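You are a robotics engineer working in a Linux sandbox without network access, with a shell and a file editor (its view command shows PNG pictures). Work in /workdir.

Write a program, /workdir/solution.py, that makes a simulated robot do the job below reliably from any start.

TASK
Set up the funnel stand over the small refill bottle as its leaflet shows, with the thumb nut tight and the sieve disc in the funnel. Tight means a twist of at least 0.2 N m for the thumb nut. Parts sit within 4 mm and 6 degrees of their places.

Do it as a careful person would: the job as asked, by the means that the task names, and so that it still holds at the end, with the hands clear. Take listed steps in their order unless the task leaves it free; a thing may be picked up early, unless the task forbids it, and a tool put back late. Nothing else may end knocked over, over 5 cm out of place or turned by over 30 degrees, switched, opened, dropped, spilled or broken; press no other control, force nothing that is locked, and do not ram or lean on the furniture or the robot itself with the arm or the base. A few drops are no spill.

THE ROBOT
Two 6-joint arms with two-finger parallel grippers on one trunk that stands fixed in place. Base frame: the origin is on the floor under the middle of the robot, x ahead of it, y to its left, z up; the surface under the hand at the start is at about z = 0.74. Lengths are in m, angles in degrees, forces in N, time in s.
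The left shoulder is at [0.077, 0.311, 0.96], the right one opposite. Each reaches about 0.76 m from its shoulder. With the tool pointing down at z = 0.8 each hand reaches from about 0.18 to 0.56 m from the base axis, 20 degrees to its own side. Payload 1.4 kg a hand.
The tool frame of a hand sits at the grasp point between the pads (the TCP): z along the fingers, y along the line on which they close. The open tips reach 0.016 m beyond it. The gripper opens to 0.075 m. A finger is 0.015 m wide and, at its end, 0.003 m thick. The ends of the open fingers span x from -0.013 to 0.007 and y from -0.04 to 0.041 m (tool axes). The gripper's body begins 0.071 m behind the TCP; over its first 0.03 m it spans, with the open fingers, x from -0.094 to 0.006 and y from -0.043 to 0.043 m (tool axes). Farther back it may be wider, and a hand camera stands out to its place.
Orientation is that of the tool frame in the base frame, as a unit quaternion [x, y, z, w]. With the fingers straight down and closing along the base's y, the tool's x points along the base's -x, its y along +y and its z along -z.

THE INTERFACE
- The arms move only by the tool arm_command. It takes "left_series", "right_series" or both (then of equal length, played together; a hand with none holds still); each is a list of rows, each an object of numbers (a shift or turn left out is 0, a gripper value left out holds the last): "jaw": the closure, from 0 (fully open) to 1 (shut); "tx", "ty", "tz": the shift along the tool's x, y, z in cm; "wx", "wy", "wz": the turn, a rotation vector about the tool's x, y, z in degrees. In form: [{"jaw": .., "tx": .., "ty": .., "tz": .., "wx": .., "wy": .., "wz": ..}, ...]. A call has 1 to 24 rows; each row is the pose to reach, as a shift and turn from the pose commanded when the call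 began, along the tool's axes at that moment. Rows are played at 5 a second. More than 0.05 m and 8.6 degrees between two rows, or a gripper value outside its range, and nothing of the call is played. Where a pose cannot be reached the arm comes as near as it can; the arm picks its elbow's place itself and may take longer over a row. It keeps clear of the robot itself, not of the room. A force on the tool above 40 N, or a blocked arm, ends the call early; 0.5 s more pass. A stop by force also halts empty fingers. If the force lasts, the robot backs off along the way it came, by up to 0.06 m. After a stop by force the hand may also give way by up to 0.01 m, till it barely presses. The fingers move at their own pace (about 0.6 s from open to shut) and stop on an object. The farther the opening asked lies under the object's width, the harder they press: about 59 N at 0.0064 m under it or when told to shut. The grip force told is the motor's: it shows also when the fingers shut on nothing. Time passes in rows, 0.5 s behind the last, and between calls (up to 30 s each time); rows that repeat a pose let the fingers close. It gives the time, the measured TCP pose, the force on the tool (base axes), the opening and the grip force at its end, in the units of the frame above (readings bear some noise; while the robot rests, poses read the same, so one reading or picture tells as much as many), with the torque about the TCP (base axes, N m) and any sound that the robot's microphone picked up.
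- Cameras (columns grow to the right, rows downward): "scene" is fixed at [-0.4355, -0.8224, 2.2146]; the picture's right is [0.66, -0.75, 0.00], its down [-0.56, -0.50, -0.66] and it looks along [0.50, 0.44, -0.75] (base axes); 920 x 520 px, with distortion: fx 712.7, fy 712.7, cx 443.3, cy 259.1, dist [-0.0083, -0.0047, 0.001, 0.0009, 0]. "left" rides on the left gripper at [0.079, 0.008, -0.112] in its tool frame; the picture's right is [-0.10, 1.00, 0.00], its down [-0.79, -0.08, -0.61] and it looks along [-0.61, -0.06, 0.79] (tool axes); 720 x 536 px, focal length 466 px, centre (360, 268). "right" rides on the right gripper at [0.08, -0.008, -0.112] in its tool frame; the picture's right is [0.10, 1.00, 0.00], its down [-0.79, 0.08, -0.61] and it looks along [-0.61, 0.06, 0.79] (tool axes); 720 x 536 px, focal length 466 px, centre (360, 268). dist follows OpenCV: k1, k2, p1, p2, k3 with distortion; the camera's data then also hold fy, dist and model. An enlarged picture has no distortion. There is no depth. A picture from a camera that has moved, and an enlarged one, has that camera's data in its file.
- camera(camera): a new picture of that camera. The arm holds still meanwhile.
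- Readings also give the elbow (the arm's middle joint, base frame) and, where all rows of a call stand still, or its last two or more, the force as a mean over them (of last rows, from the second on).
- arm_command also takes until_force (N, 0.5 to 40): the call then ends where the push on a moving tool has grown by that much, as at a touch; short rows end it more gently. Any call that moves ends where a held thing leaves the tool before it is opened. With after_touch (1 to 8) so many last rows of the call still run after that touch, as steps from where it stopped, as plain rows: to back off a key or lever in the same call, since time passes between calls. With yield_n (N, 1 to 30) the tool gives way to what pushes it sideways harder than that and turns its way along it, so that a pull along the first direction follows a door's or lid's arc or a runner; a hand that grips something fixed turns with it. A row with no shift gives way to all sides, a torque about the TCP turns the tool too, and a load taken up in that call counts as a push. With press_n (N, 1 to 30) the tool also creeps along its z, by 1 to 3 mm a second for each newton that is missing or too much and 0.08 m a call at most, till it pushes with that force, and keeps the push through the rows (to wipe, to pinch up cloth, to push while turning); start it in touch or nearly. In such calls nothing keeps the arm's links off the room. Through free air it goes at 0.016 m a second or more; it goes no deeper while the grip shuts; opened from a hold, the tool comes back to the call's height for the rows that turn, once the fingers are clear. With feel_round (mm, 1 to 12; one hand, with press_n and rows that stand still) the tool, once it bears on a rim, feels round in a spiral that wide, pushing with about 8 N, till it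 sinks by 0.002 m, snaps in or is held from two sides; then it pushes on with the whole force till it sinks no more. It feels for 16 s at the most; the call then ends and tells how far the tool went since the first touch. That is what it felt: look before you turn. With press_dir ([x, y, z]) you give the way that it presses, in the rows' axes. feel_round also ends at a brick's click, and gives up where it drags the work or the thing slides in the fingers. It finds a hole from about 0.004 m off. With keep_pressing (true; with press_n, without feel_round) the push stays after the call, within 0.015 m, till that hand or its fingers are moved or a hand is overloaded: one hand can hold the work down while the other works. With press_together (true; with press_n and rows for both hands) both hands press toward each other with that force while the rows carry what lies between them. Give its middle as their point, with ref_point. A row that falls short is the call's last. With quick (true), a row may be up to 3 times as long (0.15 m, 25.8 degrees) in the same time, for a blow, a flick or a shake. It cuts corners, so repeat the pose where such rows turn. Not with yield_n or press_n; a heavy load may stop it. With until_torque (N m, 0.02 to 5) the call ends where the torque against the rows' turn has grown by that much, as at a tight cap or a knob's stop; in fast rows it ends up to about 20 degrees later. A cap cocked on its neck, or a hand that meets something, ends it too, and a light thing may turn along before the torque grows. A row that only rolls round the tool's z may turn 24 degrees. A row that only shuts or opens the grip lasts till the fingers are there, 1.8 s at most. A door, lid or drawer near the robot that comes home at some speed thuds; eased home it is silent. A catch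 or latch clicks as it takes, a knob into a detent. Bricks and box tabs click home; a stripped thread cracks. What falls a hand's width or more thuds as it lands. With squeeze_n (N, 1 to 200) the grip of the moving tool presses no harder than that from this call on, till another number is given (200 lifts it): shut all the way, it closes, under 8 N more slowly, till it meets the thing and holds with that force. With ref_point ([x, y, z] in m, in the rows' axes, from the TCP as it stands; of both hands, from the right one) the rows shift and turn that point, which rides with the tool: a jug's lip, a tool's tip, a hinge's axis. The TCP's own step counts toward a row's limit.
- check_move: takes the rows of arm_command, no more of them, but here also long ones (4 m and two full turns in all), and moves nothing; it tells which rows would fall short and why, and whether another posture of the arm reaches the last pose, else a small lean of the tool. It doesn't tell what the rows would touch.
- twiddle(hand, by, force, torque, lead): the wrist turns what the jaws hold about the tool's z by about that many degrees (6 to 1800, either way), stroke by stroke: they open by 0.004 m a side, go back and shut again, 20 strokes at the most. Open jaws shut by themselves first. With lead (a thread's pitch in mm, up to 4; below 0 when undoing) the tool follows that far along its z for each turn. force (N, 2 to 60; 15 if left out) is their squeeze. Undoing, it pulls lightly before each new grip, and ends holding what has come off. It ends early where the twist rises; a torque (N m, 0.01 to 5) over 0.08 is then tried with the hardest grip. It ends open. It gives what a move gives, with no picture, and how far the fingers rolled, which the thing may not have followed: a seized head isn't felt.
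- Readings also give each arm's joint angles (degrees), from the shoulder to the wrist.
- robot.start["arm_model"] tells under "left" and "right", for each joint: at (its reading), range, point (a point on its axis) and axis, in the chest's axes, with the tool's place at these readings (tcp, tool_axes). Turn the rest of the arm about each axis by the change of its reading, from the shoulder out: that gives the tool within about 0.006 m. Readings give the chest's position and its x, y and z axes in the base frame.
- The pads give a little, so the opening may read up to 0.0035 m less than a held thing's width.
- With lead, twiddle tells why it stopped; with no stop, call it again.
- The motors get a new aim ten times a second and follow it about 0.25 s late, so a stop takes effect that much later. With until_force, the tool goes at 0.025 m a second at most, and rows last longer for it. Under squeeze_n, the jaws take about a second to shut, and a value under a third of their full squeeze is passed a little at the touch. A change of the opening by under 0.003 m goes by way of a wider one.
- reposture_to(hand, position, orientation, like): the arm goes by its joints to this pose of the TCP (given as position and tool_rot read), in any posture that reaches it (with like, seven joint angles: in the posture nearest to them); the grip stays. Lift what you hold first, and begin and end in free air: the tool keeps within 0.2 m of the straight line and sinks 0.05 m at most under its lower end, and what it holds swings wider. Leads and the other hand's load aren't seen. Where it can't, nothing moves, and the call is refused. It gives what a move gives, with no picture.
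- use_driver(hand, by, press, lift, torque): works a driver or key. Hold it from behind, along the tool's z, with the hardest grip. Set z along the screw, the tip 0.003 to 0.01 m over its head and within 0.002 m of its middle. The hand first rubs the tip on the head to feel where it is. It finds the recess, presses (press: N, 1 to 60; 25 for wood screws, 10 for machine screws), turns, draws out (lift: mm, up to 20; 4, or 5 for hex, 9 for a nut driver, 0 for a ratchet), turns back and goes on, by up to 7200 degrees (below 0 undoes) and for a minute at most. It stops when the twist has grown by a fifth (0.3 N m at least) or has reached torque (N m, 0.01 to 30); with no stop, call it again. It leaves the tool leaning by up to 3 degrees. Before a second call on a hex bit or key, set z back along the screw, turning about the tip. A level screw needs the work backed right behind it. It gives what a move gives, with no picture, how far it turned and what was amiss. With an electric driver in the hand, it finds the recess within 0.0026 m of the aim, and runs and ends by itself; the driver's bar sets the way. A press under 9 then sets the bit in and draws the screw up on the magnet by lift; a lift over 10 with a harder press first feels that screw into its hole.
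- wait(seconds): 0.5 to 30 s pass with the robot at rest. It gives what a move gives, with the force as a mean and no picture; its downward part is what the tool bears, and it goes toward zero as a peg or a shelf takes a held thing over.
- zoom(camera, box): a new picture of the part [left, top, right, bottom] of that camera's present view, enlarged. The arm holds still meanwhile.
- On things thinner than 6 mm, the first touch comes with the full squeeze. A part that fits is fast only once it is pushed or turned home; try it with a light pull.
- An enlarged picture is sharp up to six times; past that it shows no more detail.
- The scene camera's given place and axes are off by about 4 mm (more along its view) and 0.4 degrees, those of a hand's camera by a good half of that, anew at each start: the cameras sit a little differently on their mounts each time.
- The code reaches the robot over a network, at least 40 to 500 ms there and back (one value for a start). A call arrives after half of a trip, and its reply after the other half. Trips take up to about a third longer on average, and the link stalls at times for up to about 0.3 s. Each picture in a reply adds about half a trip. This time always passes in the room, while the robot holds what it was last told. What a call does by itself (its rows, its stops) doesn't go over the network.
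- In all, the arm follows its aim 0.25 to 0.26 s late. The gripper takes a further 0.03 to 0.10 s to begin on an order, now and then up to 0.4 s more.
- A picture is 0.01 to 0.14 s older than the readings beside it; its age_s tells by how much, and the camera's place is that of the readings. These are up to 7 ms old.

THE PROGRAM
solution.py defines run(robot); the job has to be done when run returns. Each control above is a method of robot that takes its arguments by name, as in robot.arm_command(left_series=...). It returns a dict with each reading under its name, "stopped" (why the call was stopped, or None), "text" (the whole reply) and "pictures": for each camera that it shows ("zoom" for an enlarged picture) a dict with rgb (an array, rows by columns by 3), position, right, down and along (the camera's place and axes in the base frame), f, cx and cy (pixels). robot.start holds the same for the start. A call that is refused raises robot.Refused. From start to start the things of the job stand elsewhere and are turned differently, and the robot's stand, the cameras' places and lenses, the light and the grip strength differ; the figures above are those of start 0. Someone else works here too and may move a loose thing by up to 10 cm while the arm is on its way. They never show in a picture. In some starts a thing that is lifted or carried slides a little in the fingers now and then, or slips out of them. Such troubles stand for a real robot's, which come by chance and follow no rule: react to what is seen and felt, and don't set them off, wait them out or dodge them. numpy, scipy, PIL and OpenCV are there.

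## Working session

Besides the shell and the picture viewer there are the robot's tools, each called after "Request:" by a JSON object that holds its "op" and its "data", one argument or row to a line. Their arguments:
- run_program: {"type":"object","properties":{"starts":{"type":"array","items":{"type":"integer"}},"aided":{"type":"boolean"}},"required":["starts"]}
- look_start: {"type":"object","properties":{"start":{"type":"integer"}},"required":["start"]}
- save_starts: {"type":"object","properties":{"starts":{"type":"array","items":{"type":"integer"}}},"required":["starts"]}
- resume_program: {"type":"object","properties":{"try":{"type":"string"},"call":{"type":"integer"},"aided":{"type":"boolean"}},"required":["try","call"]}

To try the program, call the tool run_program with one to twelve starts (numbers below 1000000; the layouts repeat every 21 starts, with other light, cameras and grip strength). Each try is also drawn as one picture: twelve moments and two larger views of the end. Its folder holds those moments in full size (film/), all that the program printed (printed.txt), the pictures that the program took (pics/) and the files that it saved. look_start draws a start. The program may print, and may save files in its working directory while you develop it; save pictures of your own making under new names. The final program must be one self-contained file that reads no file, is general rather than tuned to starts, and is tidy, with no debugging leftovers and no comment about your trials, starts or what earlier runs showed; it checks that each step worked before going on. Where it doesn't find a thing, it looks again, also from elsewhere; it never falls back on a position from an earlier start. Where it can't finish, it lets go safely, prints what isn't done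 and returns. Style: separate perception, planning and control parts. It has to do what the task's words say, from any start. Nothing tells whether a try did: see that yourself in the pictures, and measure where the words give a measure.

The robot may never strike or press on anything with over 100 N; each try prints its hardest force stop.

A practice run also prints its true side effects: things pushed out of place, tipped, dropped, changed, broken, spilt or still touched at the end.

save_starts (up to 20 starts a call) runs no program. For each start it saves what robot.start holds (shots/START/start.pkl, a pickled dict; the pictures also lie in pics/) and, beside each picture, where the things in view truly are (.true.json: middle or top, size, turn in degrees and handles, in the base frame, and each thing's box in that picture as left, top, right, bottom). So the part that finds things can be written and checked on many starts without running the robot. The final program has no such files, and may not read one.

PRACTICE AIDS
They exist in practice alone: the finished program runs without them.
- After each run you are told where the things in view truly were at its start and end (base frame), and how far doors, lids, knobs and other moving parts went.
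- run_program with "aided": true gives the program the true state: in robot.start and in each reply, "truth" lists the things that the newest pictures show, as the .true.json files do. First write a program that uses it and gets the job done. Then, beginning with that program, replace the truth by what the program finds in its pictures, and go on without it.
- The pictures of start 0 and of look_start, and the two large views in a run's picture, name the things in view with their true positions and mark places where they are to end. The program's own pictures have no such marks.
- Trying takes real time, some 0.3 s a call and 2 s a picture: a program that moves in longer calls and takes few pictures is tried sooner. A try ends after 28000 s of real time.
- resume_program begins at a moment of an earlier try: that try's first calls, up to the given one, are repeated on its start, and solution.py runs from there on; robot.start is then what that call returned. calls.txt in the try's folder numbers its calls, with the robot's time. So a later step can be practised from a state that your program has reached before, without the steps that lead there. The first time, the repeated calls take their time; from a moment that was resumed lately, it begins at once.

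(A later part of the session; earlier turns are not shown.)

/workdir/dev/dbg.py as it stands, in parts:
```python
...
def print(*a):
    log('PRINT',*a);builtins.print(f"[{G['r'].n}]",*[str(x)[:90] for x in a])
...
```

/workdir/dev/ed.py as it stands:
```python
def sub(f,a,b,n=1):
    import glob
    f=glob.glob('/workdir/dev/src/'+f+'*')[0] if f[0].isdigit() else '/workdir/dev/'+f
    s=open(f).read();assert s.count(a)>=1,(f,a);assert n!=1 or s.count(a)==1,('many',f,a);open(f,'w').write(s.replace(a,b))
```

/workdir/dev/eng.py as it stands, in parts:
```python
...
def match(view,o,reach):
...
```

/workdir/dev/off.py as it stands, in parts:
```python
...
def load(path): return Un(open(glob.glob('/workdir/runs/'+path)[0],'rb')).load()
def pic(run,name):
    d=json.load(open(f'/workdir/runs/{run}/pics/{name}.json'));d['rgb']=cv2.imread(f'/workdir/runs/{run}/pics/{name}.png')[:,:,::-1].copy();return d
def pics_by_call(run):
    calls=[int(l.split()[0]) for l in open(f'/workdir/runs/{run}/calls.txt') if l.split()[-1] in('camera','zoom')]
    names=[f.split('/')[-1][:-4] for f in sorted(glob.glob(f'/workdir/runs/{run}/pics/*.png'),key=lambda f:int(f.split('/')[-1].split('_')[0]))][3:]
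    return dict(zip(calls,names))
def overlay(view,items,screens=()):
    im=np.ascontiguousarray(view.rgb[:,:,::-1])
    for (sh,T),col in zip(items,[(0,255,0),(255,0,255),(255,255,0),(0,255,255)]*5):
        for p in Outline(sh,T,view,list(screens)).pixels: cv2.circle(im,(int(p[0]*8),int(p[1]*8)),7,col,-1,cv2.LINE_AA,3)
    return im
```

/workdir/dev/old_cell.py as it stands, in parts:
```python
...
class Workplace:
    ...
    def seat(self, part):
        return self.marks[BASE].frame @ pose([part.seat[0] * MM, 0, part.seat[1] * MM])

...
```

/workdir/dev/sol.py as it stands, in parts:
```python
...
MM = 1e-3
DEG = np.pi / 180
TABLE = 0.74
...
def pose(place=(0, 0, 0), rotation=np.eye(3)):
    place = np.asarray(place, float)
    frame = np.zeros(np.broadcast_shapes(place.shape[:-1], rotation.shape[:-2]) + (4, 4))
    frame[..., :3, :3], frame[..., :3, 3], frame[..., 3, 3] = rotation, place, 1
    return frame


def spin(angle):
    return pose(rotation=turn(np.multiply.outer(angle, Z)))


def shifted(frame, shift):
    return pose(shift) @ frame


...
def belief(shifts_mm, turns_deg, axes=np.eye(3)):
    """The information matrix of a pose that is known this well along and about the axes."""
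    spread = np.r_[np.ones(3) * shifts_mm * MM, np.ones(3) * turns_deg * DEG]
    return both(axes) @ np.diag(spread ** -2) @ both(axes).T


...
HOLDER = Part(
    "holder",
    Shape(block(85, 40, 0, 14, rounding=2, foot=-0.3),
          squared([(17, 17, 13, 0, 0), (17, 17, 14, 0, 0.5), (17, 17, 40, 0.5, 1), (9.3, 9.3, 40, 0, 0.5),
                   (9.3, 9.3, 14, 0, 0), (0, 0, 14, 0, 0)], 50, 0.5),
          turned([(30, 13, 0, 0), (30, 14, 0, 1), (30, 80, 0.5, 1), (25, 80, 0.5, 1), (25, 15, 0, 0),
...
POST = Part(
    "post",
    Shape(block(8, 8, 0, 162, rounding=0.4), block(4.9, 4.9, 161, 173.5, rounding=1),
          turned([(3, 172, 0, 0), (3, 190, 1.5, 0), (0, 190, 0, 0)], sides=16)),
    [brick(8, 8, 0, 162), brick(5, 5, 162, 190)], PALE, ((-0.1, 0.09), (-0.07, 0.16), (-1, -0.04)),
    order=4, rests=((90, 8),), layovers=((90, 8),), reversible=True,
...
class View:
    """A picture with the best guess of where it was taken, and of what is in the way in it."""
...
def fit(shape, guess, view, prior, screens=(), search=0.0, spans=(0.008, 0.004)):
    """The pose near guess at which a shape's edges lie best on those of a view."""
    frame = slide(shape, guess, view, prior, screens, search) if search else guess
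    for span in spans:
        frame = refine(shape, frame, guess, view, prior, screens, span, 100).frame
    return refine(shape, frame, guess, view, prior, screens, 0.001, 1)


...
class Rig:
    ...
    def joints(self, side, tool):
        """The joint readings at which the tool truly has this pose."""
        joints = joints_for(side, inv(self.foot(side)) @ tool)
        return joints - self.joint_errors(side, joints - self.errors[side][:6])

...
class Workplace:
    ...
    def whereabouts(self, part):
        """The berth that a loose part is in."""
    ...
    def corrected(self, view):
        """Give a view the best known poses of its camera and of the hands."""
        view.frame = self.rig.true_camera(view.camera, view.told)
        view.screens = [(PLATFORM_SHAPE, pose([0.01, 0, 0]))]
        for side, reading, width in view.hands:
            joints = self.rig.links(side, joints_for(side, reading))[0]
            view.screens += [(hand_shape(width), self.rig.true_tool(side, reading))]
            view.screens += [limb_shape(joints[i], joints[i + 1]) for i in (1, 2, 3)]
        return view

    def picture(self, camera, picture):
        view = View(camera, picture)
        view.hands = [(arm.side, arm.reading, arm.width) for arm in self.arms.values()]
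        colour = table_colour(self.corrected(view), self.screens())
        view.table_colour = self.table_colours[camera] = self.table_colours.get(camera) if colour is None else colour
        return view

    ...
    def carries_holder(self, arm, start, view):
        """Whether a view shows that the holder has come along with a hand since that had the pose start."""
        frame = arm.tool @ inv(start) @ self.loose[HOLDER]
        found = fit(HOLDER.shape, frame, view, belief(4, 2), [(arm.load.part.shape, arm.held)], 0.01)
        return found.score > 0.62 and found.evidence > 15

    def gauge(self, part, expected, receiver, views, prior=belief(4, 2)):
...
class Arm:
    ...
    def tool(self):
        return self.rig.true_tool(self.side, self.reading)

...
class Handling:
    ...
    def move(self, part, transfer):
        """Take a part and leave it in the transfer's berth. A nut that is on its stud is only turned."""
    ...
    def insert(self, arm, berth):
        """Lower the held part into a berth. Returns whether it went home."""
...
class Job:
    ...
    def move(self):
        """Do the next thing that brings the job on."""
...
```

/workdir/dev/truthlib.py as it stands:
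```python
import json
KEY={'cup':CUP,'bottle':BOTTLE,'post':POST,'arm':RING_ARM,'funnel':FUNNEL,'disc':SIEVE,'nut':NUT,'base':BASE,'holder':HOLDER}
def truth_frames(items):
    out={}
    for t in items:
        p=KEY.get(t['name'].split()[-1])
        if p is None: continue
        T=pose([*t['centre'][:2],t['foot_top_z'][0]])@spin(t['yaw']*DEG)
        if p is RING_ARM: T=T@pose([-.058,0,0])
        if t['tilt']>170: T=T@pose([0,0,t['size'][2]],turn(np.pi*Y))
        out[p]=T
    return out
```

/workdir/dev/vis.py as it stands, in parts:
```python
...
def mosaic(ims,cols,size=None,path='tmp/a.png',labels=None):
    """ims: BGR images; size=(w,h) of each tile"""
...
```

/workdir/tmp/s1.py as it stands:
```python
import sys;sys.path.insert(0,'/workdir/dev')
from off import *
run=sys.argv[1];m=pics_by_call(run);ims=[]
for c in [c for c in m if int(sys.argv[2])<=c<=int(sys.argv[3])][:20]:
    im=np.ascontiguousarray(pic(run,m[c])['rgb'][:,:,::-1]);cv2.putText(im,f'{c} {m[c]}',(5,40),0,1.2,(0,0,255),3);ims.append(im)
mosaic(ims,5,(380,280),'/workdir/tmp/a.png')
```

```bash
cd /workdir && grep -n "\[4[67][0-9] \|\[48[0-9] " runs/038_start130/log.txt | cut -c1-200 | head -30; ls runs/038_start130/*.pkl; grep -l "carries_holder" tmp/*.py dev/*.py; sed -n 1,3p runs/038_start130/raw.txt | cut -c1-300
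```

```text
185:[462 847s]      right 0.81/0.13 0.81/1.00 [-0.1  0.7  4.6  0.4 -0.9 -0. ] d67
186:[462 847s]      left 0.65/0.26 0.75/0.93 [-1.2  1.5  1.5 -0.6 -0.2  0. ] d68
187:[462 847s]      scene 0.78/0.41 0.73/1.00 [-2.7 -3.8  5.7 -0.4  0.5 -0. ] d69
188:[462 847s]  gauge thumb nut [-0.6 -0.3  3.1 -0.2 -0.2 -0. ] sd 1.6 T:[0.551, -0.113, 0.94] y-34.0 t0
189:[462 847s] MOVE cpu 64
190:[466 859s]      right 0.79/0.60 0.82/0.85 [-0.8 -0.3  1.1  0.4  0.4 -0.2] d70
191:[466 859s]  gauge ring arm [-0.6 -0.2  0.9  0.3  0.2 -0.3] sd 2.6 T:[0.511, -0.154, 0.927] y-135.0 t0
192:[466 859s]  ring [ 0.3  0.6  0.9 -0.  -0.4 -0.3] T:[0.511, -0.154, 0.927] y-135.0 t0 T:[0.551, -0.113, 0.853] y-136.0 t0
193:[466 859s] MOVE cpu 65
194:[466 859s] TAKE funnel left 0 lean 60 cost 1.4 -> ring arm
195:[470 871s]  examine funnel 0.79/0.78 0.77/0.78 ('at', [727.0, 59.0, 760.0], 'tilt', 0, 'd', [-1.8, -2.8, -1.6, 0.0, 0.2, 0.0]) T:[0.734, 0.059, 0.797] y1.0 t0 d71
196:[472 873s]  examine funnel 0.80/0.80 0.81/0.80 ('at', [727.0, 59.0, 760.0], 'tilt', 0, 'd', [-0.6, -0.5, -0.2, -0.1, -0.1, -0.0]) T:[0.734, 0.059, 0.797] y1.0 t0 d72
197:[476 878s]  grip w 57.5 miss [-0.2 -0.3  0.6] shift [-1.5  1.9 -3.6  0.3  0.4  0. ]
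198:[477 880s]    MOVED holder [0.696, 0.042, 0.78] -> [0.686, 0.046, 0.84] tilt 3 yaw -157.0 -157.0
199:[478 880s]  load |59 [ 0.2  0.6 -2.6  0.1  0.4 -0.2] w 57.5 d73
200:[479 881s]    MOVED holder [0.686, 0.046, 0.84] -> [0.684, 0.047, 0.863] tilt 3 yaw -157.0 -157.0
201:[480 881s]  load |59 |60 [ 0.3 -0.  -1.2 -0.   0.1  0.1] w 57.5 d74
202:[481 887s]    MOVED holder [0.684, 0.047, 0.863] -> [0.456, -0.16, 0.972] tilt 1 yaw -157.0 149.0
203:[488 892s]  load |45 27 0 |45 27 0 |42 26 0 |38 17 0 |25 27 32 |33 19 0 |22 20 30 |23 23 0 [0. 0. 0. 0. 0. 0.] w 57.5 d75
204:[488 892s]      left 0.00/0.00 0.48/0.78 [ 2.1 -2.  -0.   0.2  0.5 -0. ] d76
205:[488 892s]      right 0.18/0.90 0.25/0.33 [ 2.  -0.7 -3.2 -0.4  2.7  0. ] d77
206:[488 892s]      scene 0.18/0.63 0.00/0.00 [-0. -0. -0.  0. -0. -0.] d78
207:[488 892s]  gauge funnel [0. 0. 0. 0. 0. 0.] sd inf T:[0.49, -0.184, 0.989] y-54.0 t0
runs/038_start130/job0.pkl
runs/038_start130/job114.pkl
runs/038_start130/job150.pkl
runs/038_start130/job186.pkl
runs/038_start130/job222.pkl
runs/038_start130/job410.pkl
runs/038_start130/job432.pkl
runs/038_start130/job462.pkl
runs/038_start130/job466.pkl
runs/038_start130/job512.pkl
runs/038_start130/job515.pkl
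runs/038_start130/job516.pkl
runs/038_start130/job517.pkl
runs/038_start130/job535.pkl
runs/038_start130/job54.pkl
runs/038_start130/job571.pkl
runs/038_start130/job604.pkl
runs/038_start130/job82.pkl
runs/038_start130/joints.pkl
runs/038_start130/views.pkl
tmp/e.py
tmp/e6.py
tmp/sol_old_route.py
tmp/solution_042.py
tmp/solution_048.py
dev/sol.py
1 left 24 {'tx': -5.25, 'ty': 23.64, 'tz': -5.54, 'wx': 0.49, 'wy': -14.87, 'wz': -16.59} {} [0.318, 0.2981, 1.031] [-1.7, -5.6, 0.0, 97.5, 74.1, 90.7, 14.9] [-4.4, -2.2, -4.9] [0.06, -0.07, 0.12] ["left joints allow a turn about the tool's z of: [140.0, -110.0]"]
2 left 11 {'tx': -1.1, 'ty': 11.2, 'tz': -2.89, 'wx': -5.74, 'wy': -8.17, 'wz': -7.24} {} [0.2903, 0.4066, 1.055] [-24.7, -12.0, 0.0, 98.2, 72.0, 90.1, 0.2] [1.5, 0.1, 0.8] [0.0, 0.02, 0.02] ["left joints allow a turn about the tool's z of: [120.0, -120.0]"]
3 right 20 {'tx': 4.24, 'ty': -19.54, 'tz': -7.91, 'wx': 5.55, 'wy': -21.92, 'wz': 24.59} {} [0.2904, -0.4075, 1.0557] [-24.8, -12.3, 0.0, 98.4, 71.7, 90.3, 0.1] [2.1, 0.6, 1.0] [0.04, 0.01, -0.03] ["right joints allow a turn about the tool's z of: [120.0, -120.0]"]
```

```bash
cd /workdir && cat > tmp/h2.py <<'EOF'
import sys;sys.path.insert(0,'/workdir/dev')
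from off import *
import re,os
def both_fits(H,move,view,screens):
    return [fit(HOLDER.shape,m@H,view,belief(4,2),screens,0.01) for m in (pose(),move)]
def show(tag,fs): print(tag,' '.join('%s %.2f/%.2f ev %.0f'%(n,f.score,f.share,f.evidence) for n,f in zip(('stay','carry'),fs)),'OLD' if fs[1].score>.62 and fs[1].evidence>15 else '',flush=True)
for pat in sys.argv[1:]:
  for d in sorted(glob.glob('/workdir/runs/'+pat)):
    run=d.split('/')[-1]
    if not os.path.exists(d+'/joints.pkl'): continue
    L=open(d+'/log.txt').read().split('\n');J={j[0]:j for j in pickle.load(open(d+'/joints.pkl','rb'))};m=pics_by_call(run)
    for i,l in enumerate(L):
        t=re.match(r'\[(\d+) \d+s\] TAKE (post|funnel) (left|right)',l)
        if not t: continue
        try: h,j=load(f'{run}/job{t[1]}.pkl')
        except Exception as e: print(run,'load',e);continue
        w=h.place;part=PARTS[t[2]];side=t[3]
        if HOLDER not in w.loose or w.whereabouts(part).seat.receiver is not HOLDER: continue
        g=ld=None
        for k in L[i+1:]:
            if 'MOVE ' in k or 'review' in k: break
            if ' grip w' in k: g=int(k[1:].split()[0])
            if '  load ' in k and g: ld=int(k[1:].split()[0]);break
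        if not ld or ld not in m: continue
        a=h.arms[side];a.reading=J[g][5];start=a.tool
        a.reading=J[max(n for n in J if n<ld and J[n][1]==side)][5];a.width=0.016 if part is POST else 0.057
        v=w.picture(side,pic(run,m[ld]));move=a.tool@inv(start)
        show(f'{run} {t[2]} {side} up {(a.tool[2,3]-start[2,3])*1e3:.0f}',both_fits(w.loose[HOLDER],move,v,[(part.shape,move@w.loose[part])]))
EOF
timeout 550 python3 tmp/h2.py '038_*' '039_*' '045_*' '046_*' '047_*' > tmp/h2.txt 2>&1; wc -l tmp/h2.txt; grep -v "stay" tmp/h2.txt | head -5; sort -k10 -r tmp/h2.txt | awk '{split($11,a,"/"); if (a[1]>0.42) print}' 
```

```text
87 tmp/h2.txt
038_start130 funnel left up 61 stay 0.09/0.17 ev -37 carry 0.78/0.25 ev 50 OLD
047_start324 post right up 16 stay 0.75/0.17 ev 20 carry 0.73/0.17 ev 18 OLD
039_start151 post left up 41 stay 0.00/0.00 ev -0 carry 0.50/0.12 ev 3 
045_start214 funnel left up 78 stay 0.00/0.00 ev -0 carry 0.49/0.18 ev 4 
047_start330 funnel left up 84 stay 0.00/0.00 ev -0 carry 0.48/0.21 ev 4 
046_start241 post left up 40 stay 0.85/0.21 ev 26 carry 0.46/0.22 ev 1 
038_start130 post left up 33 stay 0.00/0.00 ev -0 carry 0.43/0.14 ev -2 
```

```bash
cd /workdir && cat > tmp/h3.py <<'EOF'
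import sys;sys.path.insert(0,'/workdir/dev')
from off import *
run='048_start240';m=pics_by_call(run);ims=[]
H0=pose([0.501,0.151,TABLE])@spin(-110*DEG)
for c in (134,156,174,199):
    v=View('right',pic(run,m[c]));
    P=H0@pose([.05,0,.014+.04])
    best=max((fit(HOLDER.shape,shifted(H0,np.array([dx,dy,dz])*MM),v,belief(10,3),[],0.02) for dx in(-10,0,10) for dy in (-10,0) for dz in (-10,0,10)),key=lambda f:f.evidence)
    P=best.frame@pose([.05,0,.014+.04]);P=fit(POST.shape,P,v,belief(10,3),[],0.02).frame
    out=[]
    for up in (0,25,30,35,40,45):
        f=fit(HOLDER.shape,shifted(best.frame,up*MM*Z),v,belief(4,2),[(POST.shape,P)],0.01);out.append('%d: %.2f/%.0f'%(up,f.score,f.evidence))
        if up in(0,35): ims.append(overlay(v,[(HOLDER.shape,f.frame)],[(POST.shape,P)])[:268,180:540].copy())
    print(c,(best.frame[:3,3]*1e3).round(),out)
mosaic(ims,4,(450,335),'/workdir/tmp/a.png')
EOF
python3 tmp/h3.py
```

```text
134 [504. 161. 744.] ['0: 0.84/43', '25: 0.33/-15', '30: 0.27/-26', '35: 0.28/-25', '40: 0.20/-43', '45: 0.20/-44']
156 [498. 155. 744.] ['0: 0.82/35', '25: 0.69/23', '30: 0.26/-19', '35: 0.24/-26', '40: 0.17/-49', '45: 0.13/-57']
174 [498. 152. 745.] ['0: 0.84/40', '25: 0.73/29', '30: 0.27/-27', '35: 0.26/-28', '40: 0.26/-27', '45: 0.22/-35']
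199 [495. 149. 744.] ['0: 0.80/39', '25: 0.66/23', '30: 0.25/-24', '35: 0.23/-28', '40: 0.13/-51', '45: 0.12/-56']
```

View /workdir/tmp/a.png

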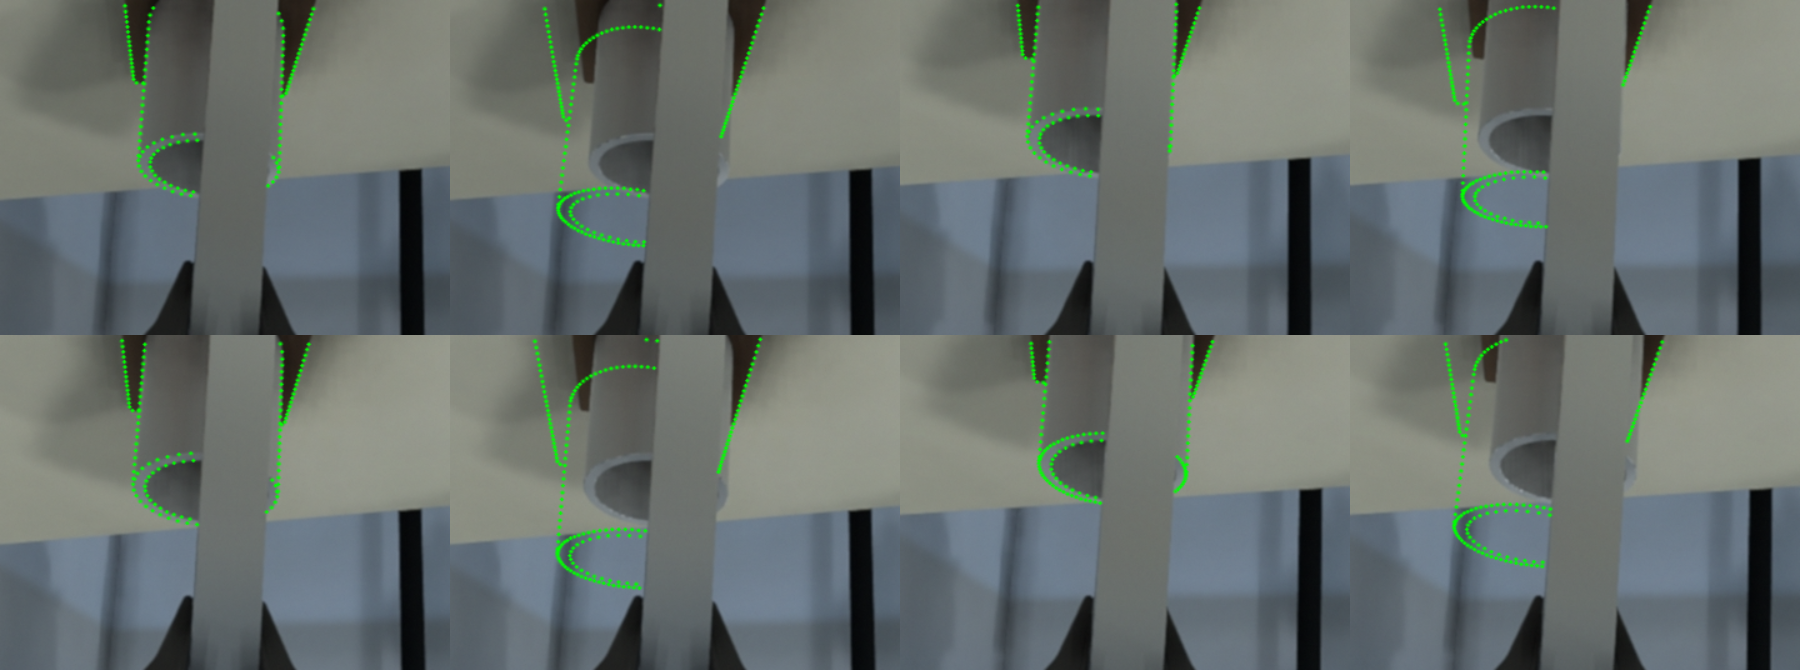

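```bash
cd /workdir && cat > tmp/e1.py <<'EOF'
import sys;sys.path.insert(0,'dev')
from ed import sub
sub('40','''        frame = arm.tool @ inv(start) @ self.loose[HOLDER]
        found = fit(HOLDER.shape, frame, view, belief(4, 2), [(arm.load.part.shape, arm.held)], 0.01)
        return found.score > 0.62 and found.evidence > 15
''','''        screens = [(arm.load.part.shape, arm.held)]
        stayed, came = (fit(HOLDER.shape, move @ self.loose[HOLDER], view, belief(4, 2), screens, 0.01)
                        for move in (pose(), arm.tool @ inv(start)))
        return came.score > max(0.62, stayed.score + 0.15) and came.evidence > 15
''')
EOF
python3 tmp/e1.py; cat dev/src/*.py > dev/sol.py; awk '($4=="camera"||$4=="zoom")' runs/048_start237/calls.txt | tr '\n' ';' | sed 's/ s camera//g; s/ s zoom/z/g'; cat runs/048_start237/printed.txt
```

```text
4 12.8;6 17.2;8 22.6;10 27.6;14 39.3;16 43.3;18 47.5;20 52.7;22 56.3;25 64.7;28 74.0;31 85.6;34 95.8;38 110.9;43 126.4;46 134.3;48 140.6;51 148.7;56 196.9;58 199.7;67 210.1;71 223.3z;72 223.8z;73 224.3;87 254.8;88 255.3z;89 255.8z;94 271.7;96 273.7;101 280.4;106 297.0z;107 297.5z;108 298.0;121 323.1;122 323.6z;123 324.1z;127 338.2;129 340.5;134 346.9;138 359.5z;139 360.0z;140 360.5;161 409.5;162 410.0z;163 410.5z;166 422.4;168 424.9;174 432.7;179 449.0z;180 449.5z;181 450.0;194 467.8;198 488.6;200 490.6;208 500.2;211 508.7z;212 509.2;222 523.2;227 542.3;229 544.5;234 551.0;238 566.4z;239 566.9z;240 567.4;253 591.5;254 592.0z;255 592.5z;259 606.0;261 607.9;269 617.2;273 630.8z;274 631.3z;275 631.8;284 648.9;293 662.4;301 676.3;307 689.2;313 701.3;319 715.0;326 728.6;332 741.1;338 753.2;344 765.8;350 778.3;356 790.8;362 803.4;368 815.9;374 829.3;380 842.2;386 855.0;392 867.3;398 880.2;404 893.0;410 905.5;416 918.1;422 930.8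;428 943.0;434 955.5;441 969.9;447 983.0;455 998.5;483 1043.4;485 1045.4;492 1053.2;507 1073.1;513 1080.9;515 1086.8z;516 1087.3z;520 1099.9;524 1113.8;526 1115.8;532 1124.0;536 1135.5z;537 1136.0z;538 1136.5;555 1167.6;556 1168.1z;557 1168.6z;562 1185.9;564 1188.0;573 1199.2;574 1199.8z;575 1200.3;579 1204.6z;580 1205.1;591 1223.8;593 1225.8;595 1227.6;601 1235.8;605 1249.8z;606 1250.3z;607 1250.8;622 1282.5;623 1283.0z;624 1283.5z;628 1296.1;632 1308.0;635 1315.5;Setback: the left arm did not get through (it fell short).
Setback: the sieve disc cannot be put there as it is held.
The funnel stand is set up.
```

View /workdir/runs/048_start237/film.png

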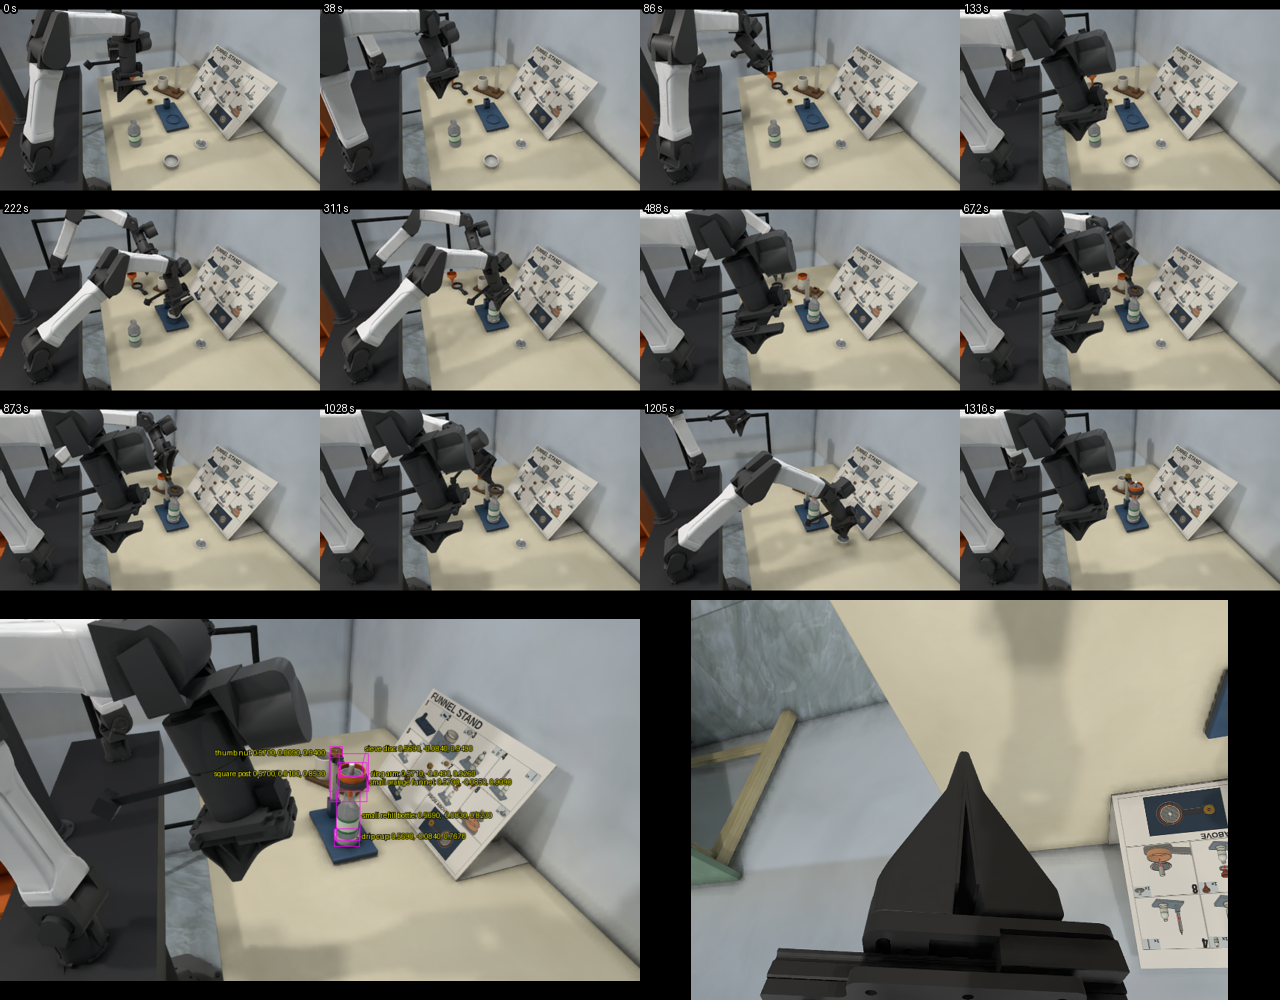

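```bash
cd /workdir && awk '($4=="camera"||$4=="zoom") && $1>130 && $1<300' runs/048_start234/calls.txt | tr '\n' ';' | sed 's/ s camera//g; s/ s zoom/z/g'; python3 tmp/s1.py 048_start234 168 300
```

```text
131 360.9z;132 361.7;158 431.6;159 432.4z;160 433.2z;164 454.1;166 456.6;171 463.7;175 475.4;177 482.4;180 496.8;183 512.6;185 515.1;190 522.5;192 528.8z;193 529.6;206 558.7;211 579.9;213 582.3;218 589.8;223 609.7z;224 610.4z;225 611.2;236 631.1;237 631.9z;238 632.6z;243 650.7;245 653.5;250 660.7;257 681.3z;258 682.1z;259 682.9;268 701.7;277 717.8;283 732.0;289 747.0;296 762.2;
```

View /workdir/tmp/a.png

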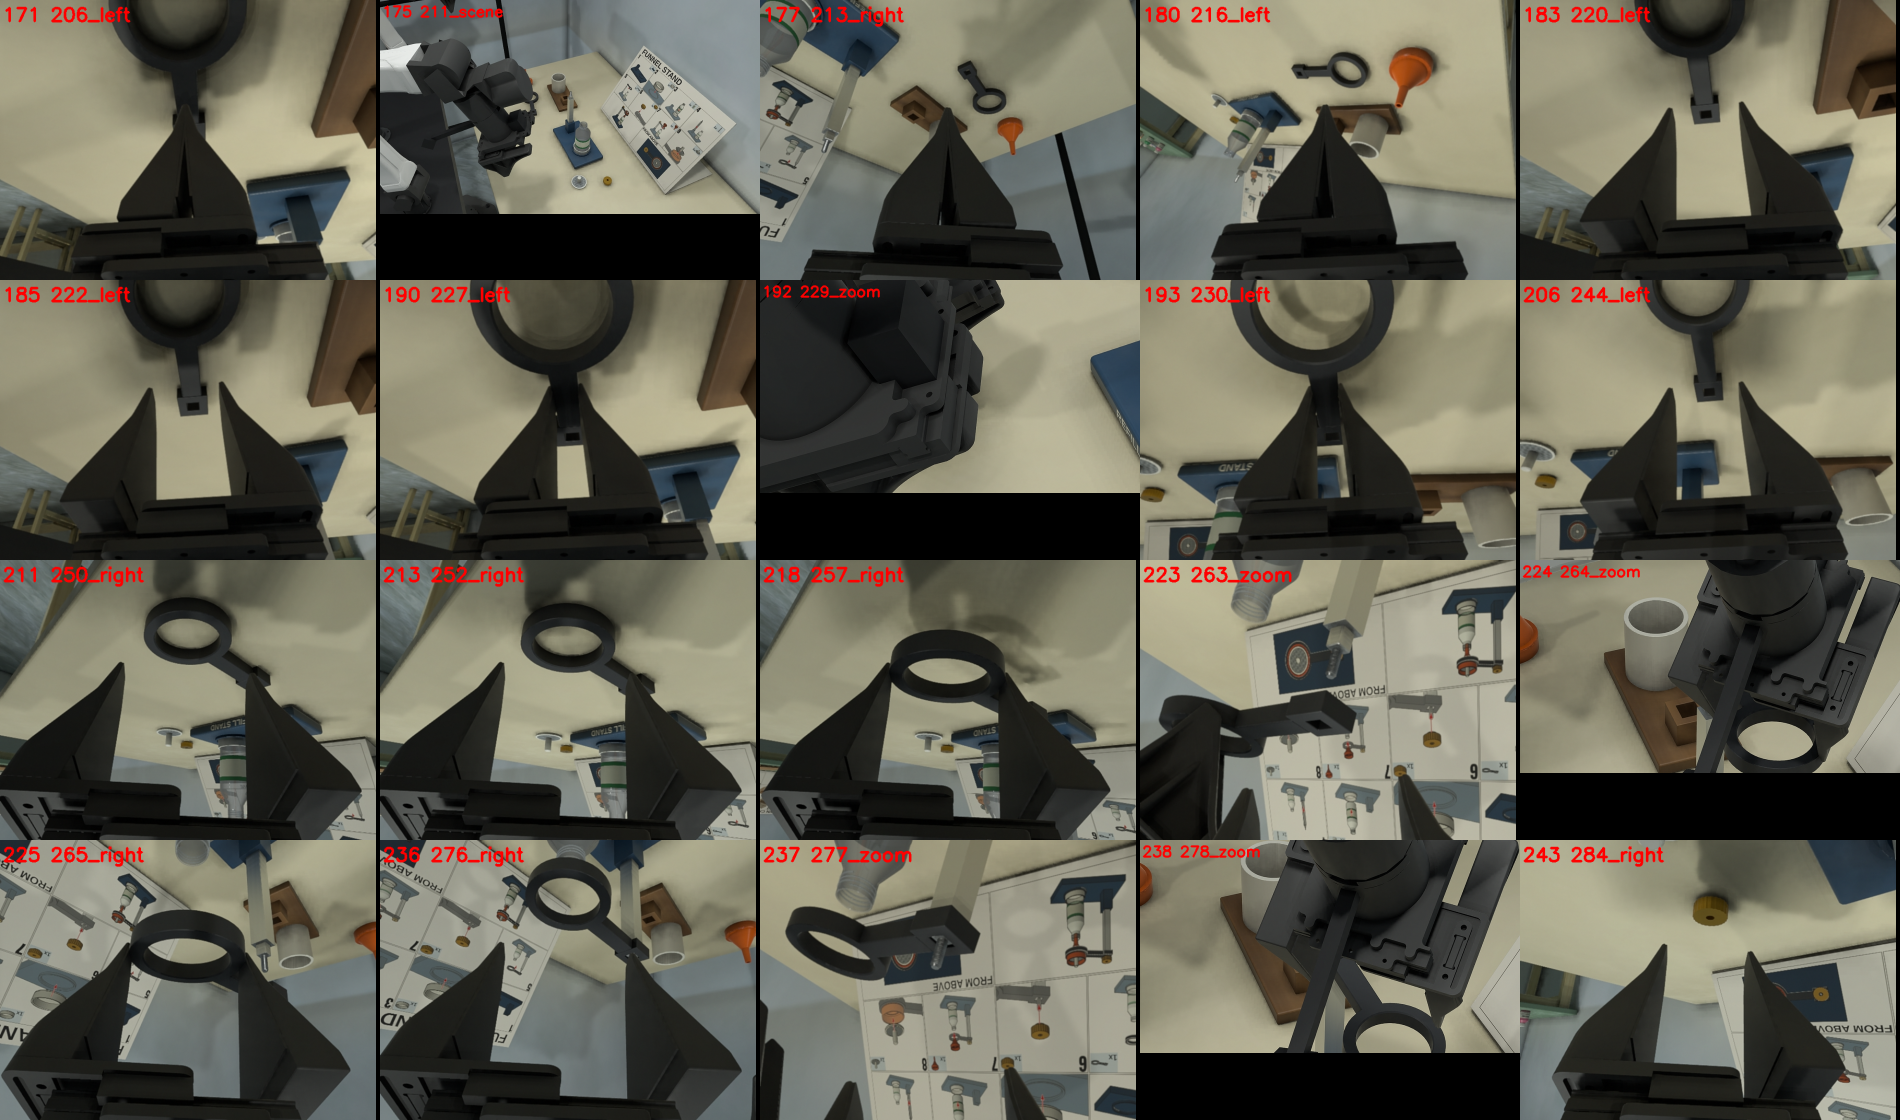

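```bash
cd /workdir && cat dev/src/20_parts.py
```

```text
# ======================================================================================
# The kit (sizes in mm, each part's frame at the middle of its foot)
# ======================================================================================

@dataclass(frozen=True)
class Grip:
    """A place where the pads can take a part."""
    point: tuple            # between the pads, in the part's frame
    width: float
    opening: float
    depth: float = 11       # how far that point lies beyond the TCP
    yaws: tuple = (0,)      # directions across the closing line, degrees
    cost: float = 0

    def fits(self, opening):
        """Whether shut fingers that read this opening, in metres, hold it."""
        return -5 < opening / MM - self.width < 2


@dataclass(eq=False)
class Part:
    name: str
    shape: Shape
    bulk: list              # rounded prisms: x, bottom, top, half length, half width, corner radius
    colour: tuple           # ranges of red to green, blue to green and brightness: logarithms, the table is 0
    shade: tuple = None     # likewise, for sides that mirror their surroundings
    patch: Shape = None     # what has that colour, if not all of it
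    order: int = 1          # it looks alike after a turn by 360 / order degrees; 0 if it is round
    rests: tuple = ((0, 0),)    # ways to lie on the table: tilt about y in degrees, height of its frame
    layovers: tuple = ((0, 0),)     # ways to put it down there
    grips: tuple = ()
    squeeze: float = 200
    reversible: bool = False    # it looks much the same end over end

    @property
    def girth(self):
        return max(half_x for _, _, _, half_x, _, _ in self.bulk) * MM

    def twins(self, count=24):
        count = self.order or count
        return spin(np.arange(count) * 2 * np.pi / count)

    def nearest(self, frame, like):
        """The pose that looks like frame and is turned most as like is."""
        between = frame[:3, :3].T @ like[:3, :3]
        angle = np.arctan2(between[1, 0] - between[0, 1], between[0, 0] + between[1, 1])
        if self.order:
            angle = np.round(angle * self.order / 2 / np.pi) * 2 * np.pi / self.order
        return frame @ spin(angle)

    def near(self, frame, like, distance_mm, angle_deg):
        change = gap(self.nearest(frame, like), like)
        return norm(change[:3]) < distance_mm * MM and norm(change[3:]) < angle_deg * DEG

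    def lying(self, rest, step):
        """Its distinct poses in one way of resting, in turns of step, with its coloured middle over the origin."""
        tilt, height = rest
        frame = pose([0, 0, TABLE + height * MM], turn(tilt * DEG * Y))
        frame[:2, 3] -= carry(frame, (self.patch or self.shape).middle)[:2]
        period = 2 * np.pi if tilt % 180 else 2 * np.pi / self.order if self.order else step
        return spin(np.arange(0, period - step / 2, step)) @ frame


def drum(radius, bottom, top, x=0):
    return x, bottom, top, radius, radius, radius


def brick(half_x, half_y, bottom, top, x=0):
    return x, bottom, top, half_x, half_y, 0


BLUE = (-0.6, -0.09), (0.18, 0.7), (-2.5, -0.3)
PALE = (-0.12, -0.005), (0.045, 0.22), (-0.9, 0.5)

BASE = Part(
    "base",
    Shape(block(95, 55, 1.5, 18, rounding=3, foot=-0.3),
          turned([(33.2, 17, 0, 0), (33.2, 18, 0, 0.3), (33.2, 22, 0, 1), (29.8, 22, 0, 1), (29.8, 18, 0, 0.3),
                  (29.8, 17, 0, 0)], 35),
          squared([(13.2, 13.2, 17, 0, 0), (13.2, 13.2, 18, 0, 0.3), (13.2, 13.2, 68, 0.3, 1), (8.3, 8.3, 68, 0, 1),
                   (8.3, 8.3, 18, 0, 0), (0, 0, 18, 0, 0)], -60, 0.3)),
    [brick(95, 55, 0, 18), drum(33.2, 18, 22, 35), brick(13.2, 13.2, 18, 68, -60)], BLUE)

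PLAN_VIEW = block(34.5, 60, -1, 0.2, 50, y=-102)
LEAFLET = Part(
    "leaflet", Shape(block(150.5, 210.5, -2, 0, 154.5, foot=0), PLAN_VIEW),
    [brick(153, 212, -60, 0, 153)], BLUE, patch=Shape(PLAN_VIEW), rests=((-61.3, 0),))

HOLDER = Part(
    "holder",
    Shape(block(85, 40, 0, 14, rounding=2, foot=-0.3),
          squared([(17, 17, 13, 0, 0), (17, 17, 14, 0, 0.5), (17, 17, 40, 0.5, 1), (9.3, 9.3, 40, 0, 0.5),
                   (9.3, 9.3, 14, 0, 0), (0, 0, 14, 0, 0)], 50, 0.5),
          turned([(30, 13, 0, 0), (30, 14, 0, 1), (30, 80, 0.5, 1), (25, 80, 0.5, 1), (25, 15, 0, 0),
                  (0, 15, 0, 0)], -40)),
    [brick(85, 40, 0, 14), brick(17, 17, 14, 40, 50), drum(32, 14, 84, -40)],     # the shut fingers must miss the tube
    ((0.09, 0.32), (-0.36, -0.06), (-2.5, -0.3)),
    patch=Shape(block(47, 40, 7, 14, 38), block(38, 5, 7, 14, -47, y=35), block(38, 5, 7, 14, -47, y=-35)))

CUP = Part(
    "drip cup",
    Shape(turned([(0, 0, 0, 0), (29, 0, 1, -0.4), (29, 18, 0.4, 1), (25.8, 18, 0.4, 1), (25.8, 3, 0, 0.5),
                  (0, 3, 0, 0)])),
    [drum(29, 0, 18)], PALE,
    order=0, rests=((0, 0), (180, 18), (90, 29)), layovers=((0, 0), (90, 29)),
    grips=(Grip((0, 0, 14.5), 58, 75), Grip((0, 0, 5), 58, 75, cost=1)), squeeze=40, reversible=True)

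BOTTLE = Part(
    "bottle",
    Shape(turned([(0, 0, 0, 0), (25, 0, 3, -0.4), (25, 28.8, 0, 1.5), (25, 35.3, 0, 1.5), (25, 63.4, 0, 1.5),
                  (25, 69.9, 0, 1.5), (25, 85.2, 0, 0), (12.4, 106, 0, 0), (12.4, 125, 0.3, 0.6), (11.2, 125, 0, 0),
                  (11.2, 100, 0, 0), (0, 100, 0, 0)])),
    [drum(25, 0, 90), drum(20, 90, 102), drum(12.5, 102, 125)], ((-0.7, -0.1), (-0.5, 0.04), (-2, -0.3)),
    patch=Shape(*(turned([(25, z, 0, 0), (25, z + 6.5, 0, 0)]) for z in (28.8, 63.4))),
    order=0, rests=((0, 0), (90, 25)), layovers=((0, 0), (90, 25)),
    grips=(Grip((0, 0, 72), 50, 75, 4), Grip((0, 0, 116), 25, 55, 8, cost=0.6)), squeeze=40)

POST = Part(
    "post",
    Shape(block(8, 8, 0, 162, rounding=0.4), block(4.9, 4.9, 161, 173.5, rounding=1),
          turned([(3, 172, 0, 0), (3, 190, 1.5, 0), (0, 190, 0, 0)], sides=16)),
    [brick(8, 8, 0, 162), brick(5, 5, 162, 190)], PALE, ((-0.1, 0.09), (-0.07, 0.16), (-1, -0.04)),
    order=4, rests=((90, 8),), layovers=((90, 8),), reversible=True,
    grips=(Grip((0, 0, 120), 16, 46, 4), Grip((0, 0, 145), 16, 46, 4, cost=0.6), Grip((0, 0, 120), 16, 46, 13, cost=1),
           Grip((0, 0, 85), 16, 36, 11, cost=1.2), Grip((0, 0, 45), 16, 36, 11, cost=2)))

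RING_ARM = Part(
    "ring arm",
    Shape(squared([(5.5, 5.5, 1, 0, 0), (5.5, 5.5, 0, 0, 0.5), (13, 13, 0, 0.5, -0.5), (13, 13, 12, 0.5, 1),
                   (5.5, 5.5, 12, 0, 1), (5.5, 5.5, 1, 0, 0)], rounding=0.5),
          block(27, 7.8, 0, 12, 37, 0.5, -0.5),
          turned([(25.4, 1, 0, 0), (25.4, 0, 0, -0.7), (34, 0, 0.5, -0.5), (34, 12, 0.5, 1), (25.4, 12, 0.5, 1),
                  (25.4, 1, 0, 0)], 95)),
    [brick(13, 13, 0, 12), brick(27, 7.8, 0, 12, 37), drum(34, 0, 12, 95)], ((-0.12, 0.08), (-0.05, 0.24), (-3, -0.6)),
    grips=(Grip((44, 0, 10), 15.6, 40, yaws=(0, 180)), Grip((33, 0, 11), 15.6, 40, yaws=(0, 180), cost=0.4),
           Grip((95, 0, 11), 68, 75, yaws=(0, 25, 50, 130, 155, 180, 205, 230, 310, 335), cost=1)))

NUT = Part(
    "thumb nut",
    Shape(turned([(3.25, 1, 0, 0), (3.25, 0, 0, 1), (8, 0, 0, 1), (8, 4, 0, 1), (13.3, 4, 0, 0.7), (13.3, 14, 0, 1),
                  (3.25, 14, 0, 1), (3.25, 1, 0, 0)], sides=24)),
    [drum(13.3, 0, 14)], ((-0.06, 0.33), (-1.6, -0.38), (-2.5, 0.3)),
    order=0, rests=((0, 0), (180, 14), (90, 13.3)), layovers=((0, 0), (90, 13.3)),
    grips=(Grip((0, 0, 12), 26.6, 48), Grip((0, 0, 6), 26.6, 48, 13, cost=1)), reversible=True)

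FUNNEL = Part(
    "funnel",
    Shape(turned([(0, 0, 0, 0), (4.9, 0, 0.5, -0.5), (6.4, 30, 0, 0), (24, 62.5, 0, 0), (29, 62.5, 0.5, -1),
                  (29, 79, 0.4, 1), (26.3, 79, 0.4, 1), (26.3, 64.5, 0, 0.3), (21.4, 64.5, 0, 0.6), (21.4, 62.5, 0, 0),
                  (3, 32, 0, 0), (0, 32, 0, 0)])),
    [drum(6.4, 0, 33), drum(13, 33, 44), drum(21, 44, 58), drum(29, 58, 79)], ((0.34, 1.5), (-2, -0.08), (-2.5, 0)),
    order=0, rests=((0, 0), (180, 79), (69, 4.6)), layovers=((69, 4.6), (90, 29), (103, 46)),
    grips=(Grip((0, 0, 73), 58, 75), Grip((0, 0, 77), 58, 75, cost=0.15), Grip((0, 0, 67), 58, 75, cost=1)),
    squeeze=40)

SIEVE = Part(
    "sieve disc",
    Shape(turned([(0, 0, 0, 0), (25, 0, 0.8, -0.4), (25, 3.8, 0.8, 1), (22.1, 3.8, 0, 1), (6, 3.8, 0, 0.3),
                  (6, 30, 2, 0), (0, 30, 0, 0)])),
    [drum(25, 0, 4), drum(6, 4, 30)], PALE,
    order=0, rests=((0, 0), (126, 22.5)), layovers=((0, 0), (60, 22.5), (126, 22.5)),
    grips=(Grip((0, 0, 24), 12, 36), Grip((0, 0, 2), 50, 75, 7, cost=1)), squeeze=40)


@dataclass(frozen=True)
class Seat:
    """A part's place in or on another one."""
    receiver: Part
    x: float                # in the frame of the base or the holder
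    z: float
    entry: float            # how far over its place the part comes into the receiver
    narrows: float          # from what height on it may touch
    limits: tuple = (5, 4)  # a part that is seen farther off than this (mm, degrees) is not home
    stroke: float = 0       # how many degrees it is turned there, either way
    spare: float = 20       # the gap that is kept over the receiver; a long part may slide down in the fingers
    sag: float = 0          # how many degrees it droops there until it is clamped


# The leaflet's steps, in their order.
STAND_SEATS = {
    CUP: Seat(BASE, 35, 18, 4, 4, (3, 2.5)),
    BOTTLE: Seat(CUP, 35, 21, 15, 15, spare=30),
    POST: Seat(BASE, -60, 18, 50, 50, spare=42),
    RING_ARM: Seat(POST, -60, 180, 28, 28, (8.5, 7), sag=4.5),
    NUT: Seat(POST, -60, 192, 16, 16, (7, 5), 40),
    FUNNEL: Seat(RING_ARM, 34.2, 129.5, 62.5, 16.5),    # these two make up for the post's lean, within their play
    SIEVE: Seat(FUNNEL, 33.6, 194, 14.5, 14.5, (7, 6)),
}
HOLDER_SEATS = {POST: Seat(HOLDER, 50, 14, 26, 26), FUNNEL: Seat(HOLDER, -40, 17.5, 62.5, 12)}
THINGS = (BASE, LEAFLET, HOLDER, POST, BOTTLE, FUNNEL, RING_ARM, NUT, CUP, SIEVE)


@dataclass(eq=False)
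class Berth:
    """A pose in which a part may be left: on a seat, or else on the table."""
    frame: np.ndarray
    seat: Seat = Seat(None, 0, 0, 0, 0)

    @property
    def hover(self):
        """The height from which the part is lowered, and to which it is lifted out."""
        return max(self.seat.entry + self.seat.spare, 30) * MM

    @property
    def settled(self):
        """The pose that the part takes when it is let go."""
        return self.frame @ pose(rotation=turn(self.seat.sag * DEG * Y))


# ======================================================================================
# The robot's build
# ======================================================================================

SIDES = {"left": 1, "right": -1}
OPEN = 0.075
UPPER_ARM, FOREARM, WRIST_LINK, ELBOW_KINK = 0.264, 0.2522, 0.074, 13.76 * DEG
WRIST = np.array([-0.044, 0, -0.1663])
LOWEST_JOINTS = np.array([-145, -88, 20, -88, -88, -118]) * DEG
HIGHEST_JOINTS = np.array([145, 118, 175, 88, 88, 118]) * DEG
STEADY_ELBOW = 48 * DEG     # a straighter arm holds its height badly
STIFFNESS = np.array([80, 80, 80, 10, 10, 10])      # N m per radian
FRICTION = np.array([0.12, 0.36, 0.28, 0.26, 0.16, 0.15]) * DEG     # how far a moving joint trails its aim
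PLATFORM = 130, 440, 790, 860, 30   # under the shoulders: half length, half width, bottom, top, x
PLATFORM_SHAPE = Shape(block(*PLATFORM))


def other(side):
    return "right" if side == "left" else "left"


def shoulder(side):
    return np.array([0.06, 0.3 * SIDES[side], 0.96])


def joints_for(side, tool):
    """Joint angles for one or many tool poses; out of reach, the arm is stretched toward them."""
    wrist = carry(tool, WRIST) - shoulder(side)
    swing = np.arctan2(wrist[..., 1], wrist[..., 0])
    out, across, _ = np.moveaxis(turn(np.multiply.outer(swing, Z)), -1, 0)
    tool_x, tool_z = tool[..., :3, 0], tool[..., :3, 2]
    aside = np.clip(dot(tool_z, across), -1, 1)
    link = unit(tool_z - aside[..., None] * across)
    inward = np.cross(across, link)
    roll = np.arctan2(dot(np.cross(inward, tool_x), tool_z), dot(inward, tool_x))
    end = wrist - WRIST_LINK * link
    reach, rise = dot(end, out) - 0.02, end[..., 2]
    cosine = (reach ** 2 + rise ** 2 - UPPER_ARM ** 2 - FOREARM ** 2) / (2 * UPPER_ARM * FOREARM)
    bend = np.arccos(np.clip(cosine, -1, 1))
    lift = np.arctan2(reach, rise) - np.arctan2(FOREARM * np.sin(bend), UPPER_ARM + FOREARM * np.cos(bend))
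    pitch = np.arctan2(dot(link, out), link[..., 2]) % (2 * np.pi) - lift - bend - ELBOW_KINK
    return np.stack([swing, lift, bend + ELBOW_KINK, pitch, np.arcsin(aside), roll], -1)


def chain(side, joints):
    """A point on each joint's axis, the axes and the tool's pose, for one or many postures."""
    _, lift, elbow, pitch, aside, roll = np.moveaxis(joints[..., None], -2, 0)
    out, across, up = np.moveaxis(turn(np.multiply.outer(joints[..., 0], Z)), -1, 0)
    upper, fore, link = (np.sin(angle) * out + np.cos(angle) * up
                         for angle in (lift, lift + elbow - ELBOW_KINK, lift + elbow + pitch))
    steps = [0 * out, 0.02 * out, UPPER_ARM * upper, FOREARM * fore, WRIST_LINK * link, 0 * out]
    points = shoulder(side) + np.cumsum(np.stack(steps, -2), -2)
    hinge = np.cross(link, across)
    tool_z = np.cos(aside) * link + np.sin(aside) * across
    tool_x = -np.cos(roll) * hinge - np.sin(roll) * np.cross(tool_z, hinge)
    rotation = np.stack([tool_x, np.cross(tool_z, tool_x), tool_z], -1)
    axes = np.stack([up, across, across, across, hinge, tool_z], -2)
    return points, axes, pose(points[..., 5, :] - rotation @ WRIST, rotation)


def weight_torques(points, axes, tool):
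    """About what the arm's own weight puts on each joint."""
    centres = (points[..., 1:5, :] + points[..., 2:, :]) / 2
    centres = np.concatenate([centres, carry(tool, [[-0.04, 0, -0.09]])], -2)
    borne = np.triu(np.ones((6, 5)), -1) * [1, 1, 0.4, 0.35, 0.6] * 9.81
    return dot(axes, np.cross(Z, borne @ centres - borne.sum(1)[:, None] * points))


def joint_margin(joints):
    return np.minimum(joints - LOWEST_JOINTS, HIGHEST_JOINTS - joints).min(-1)


def finger_edges(width):
    edge = np.array([[8.7, 18, -44.2], [8.5, 6.2, -15.6], [6.5, 2.6, 14], [6.5, 0, 14], [-5.1, 0, 14],
                     [-21.8, 0, -7.2], [-38.3, 0, -34.2]]) + Y * width / MM / 2
    return Lines(edge, edge * [1, -1, 1])


def limb_shape(start, end):
    """A link of the arm, and its pose."""
    top = norm(end - start) / MM + 35
    profile = [(0, -35, 0, 0), (42, -35, 0, 0), (42, top, 0, 0), (0, top, 0, 0)]
    return Shape(turned(profile, sides=6)), along(start, end)


def hand_shape(width):
    """The hand, a little too large, for telling what it hides."""
    surfaces = [block(52, 75, -105, -61, -44), block(34, 34, -205, -105, -44)]
    for sign in (1, -1):
        rings = np.array([[[8, -1, z], [8, thick, z], [back, thick, z], [back, -1, z]] if thick else [[0, 0, z]] * 4
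                          for thick, z, back in ((0, -66, 0), (25, -66, -62), (25, -55, -54), (8, -15, -29),
                                                 (3, 15, -7), (0, 15, 0))]) * MM + Y * width / 2
        surfaces.append((rings[:, ::sign] * [1, sign, 1], [(0, 0)] * 6, (0, 0)))
    return Shape(*surfaces)
```

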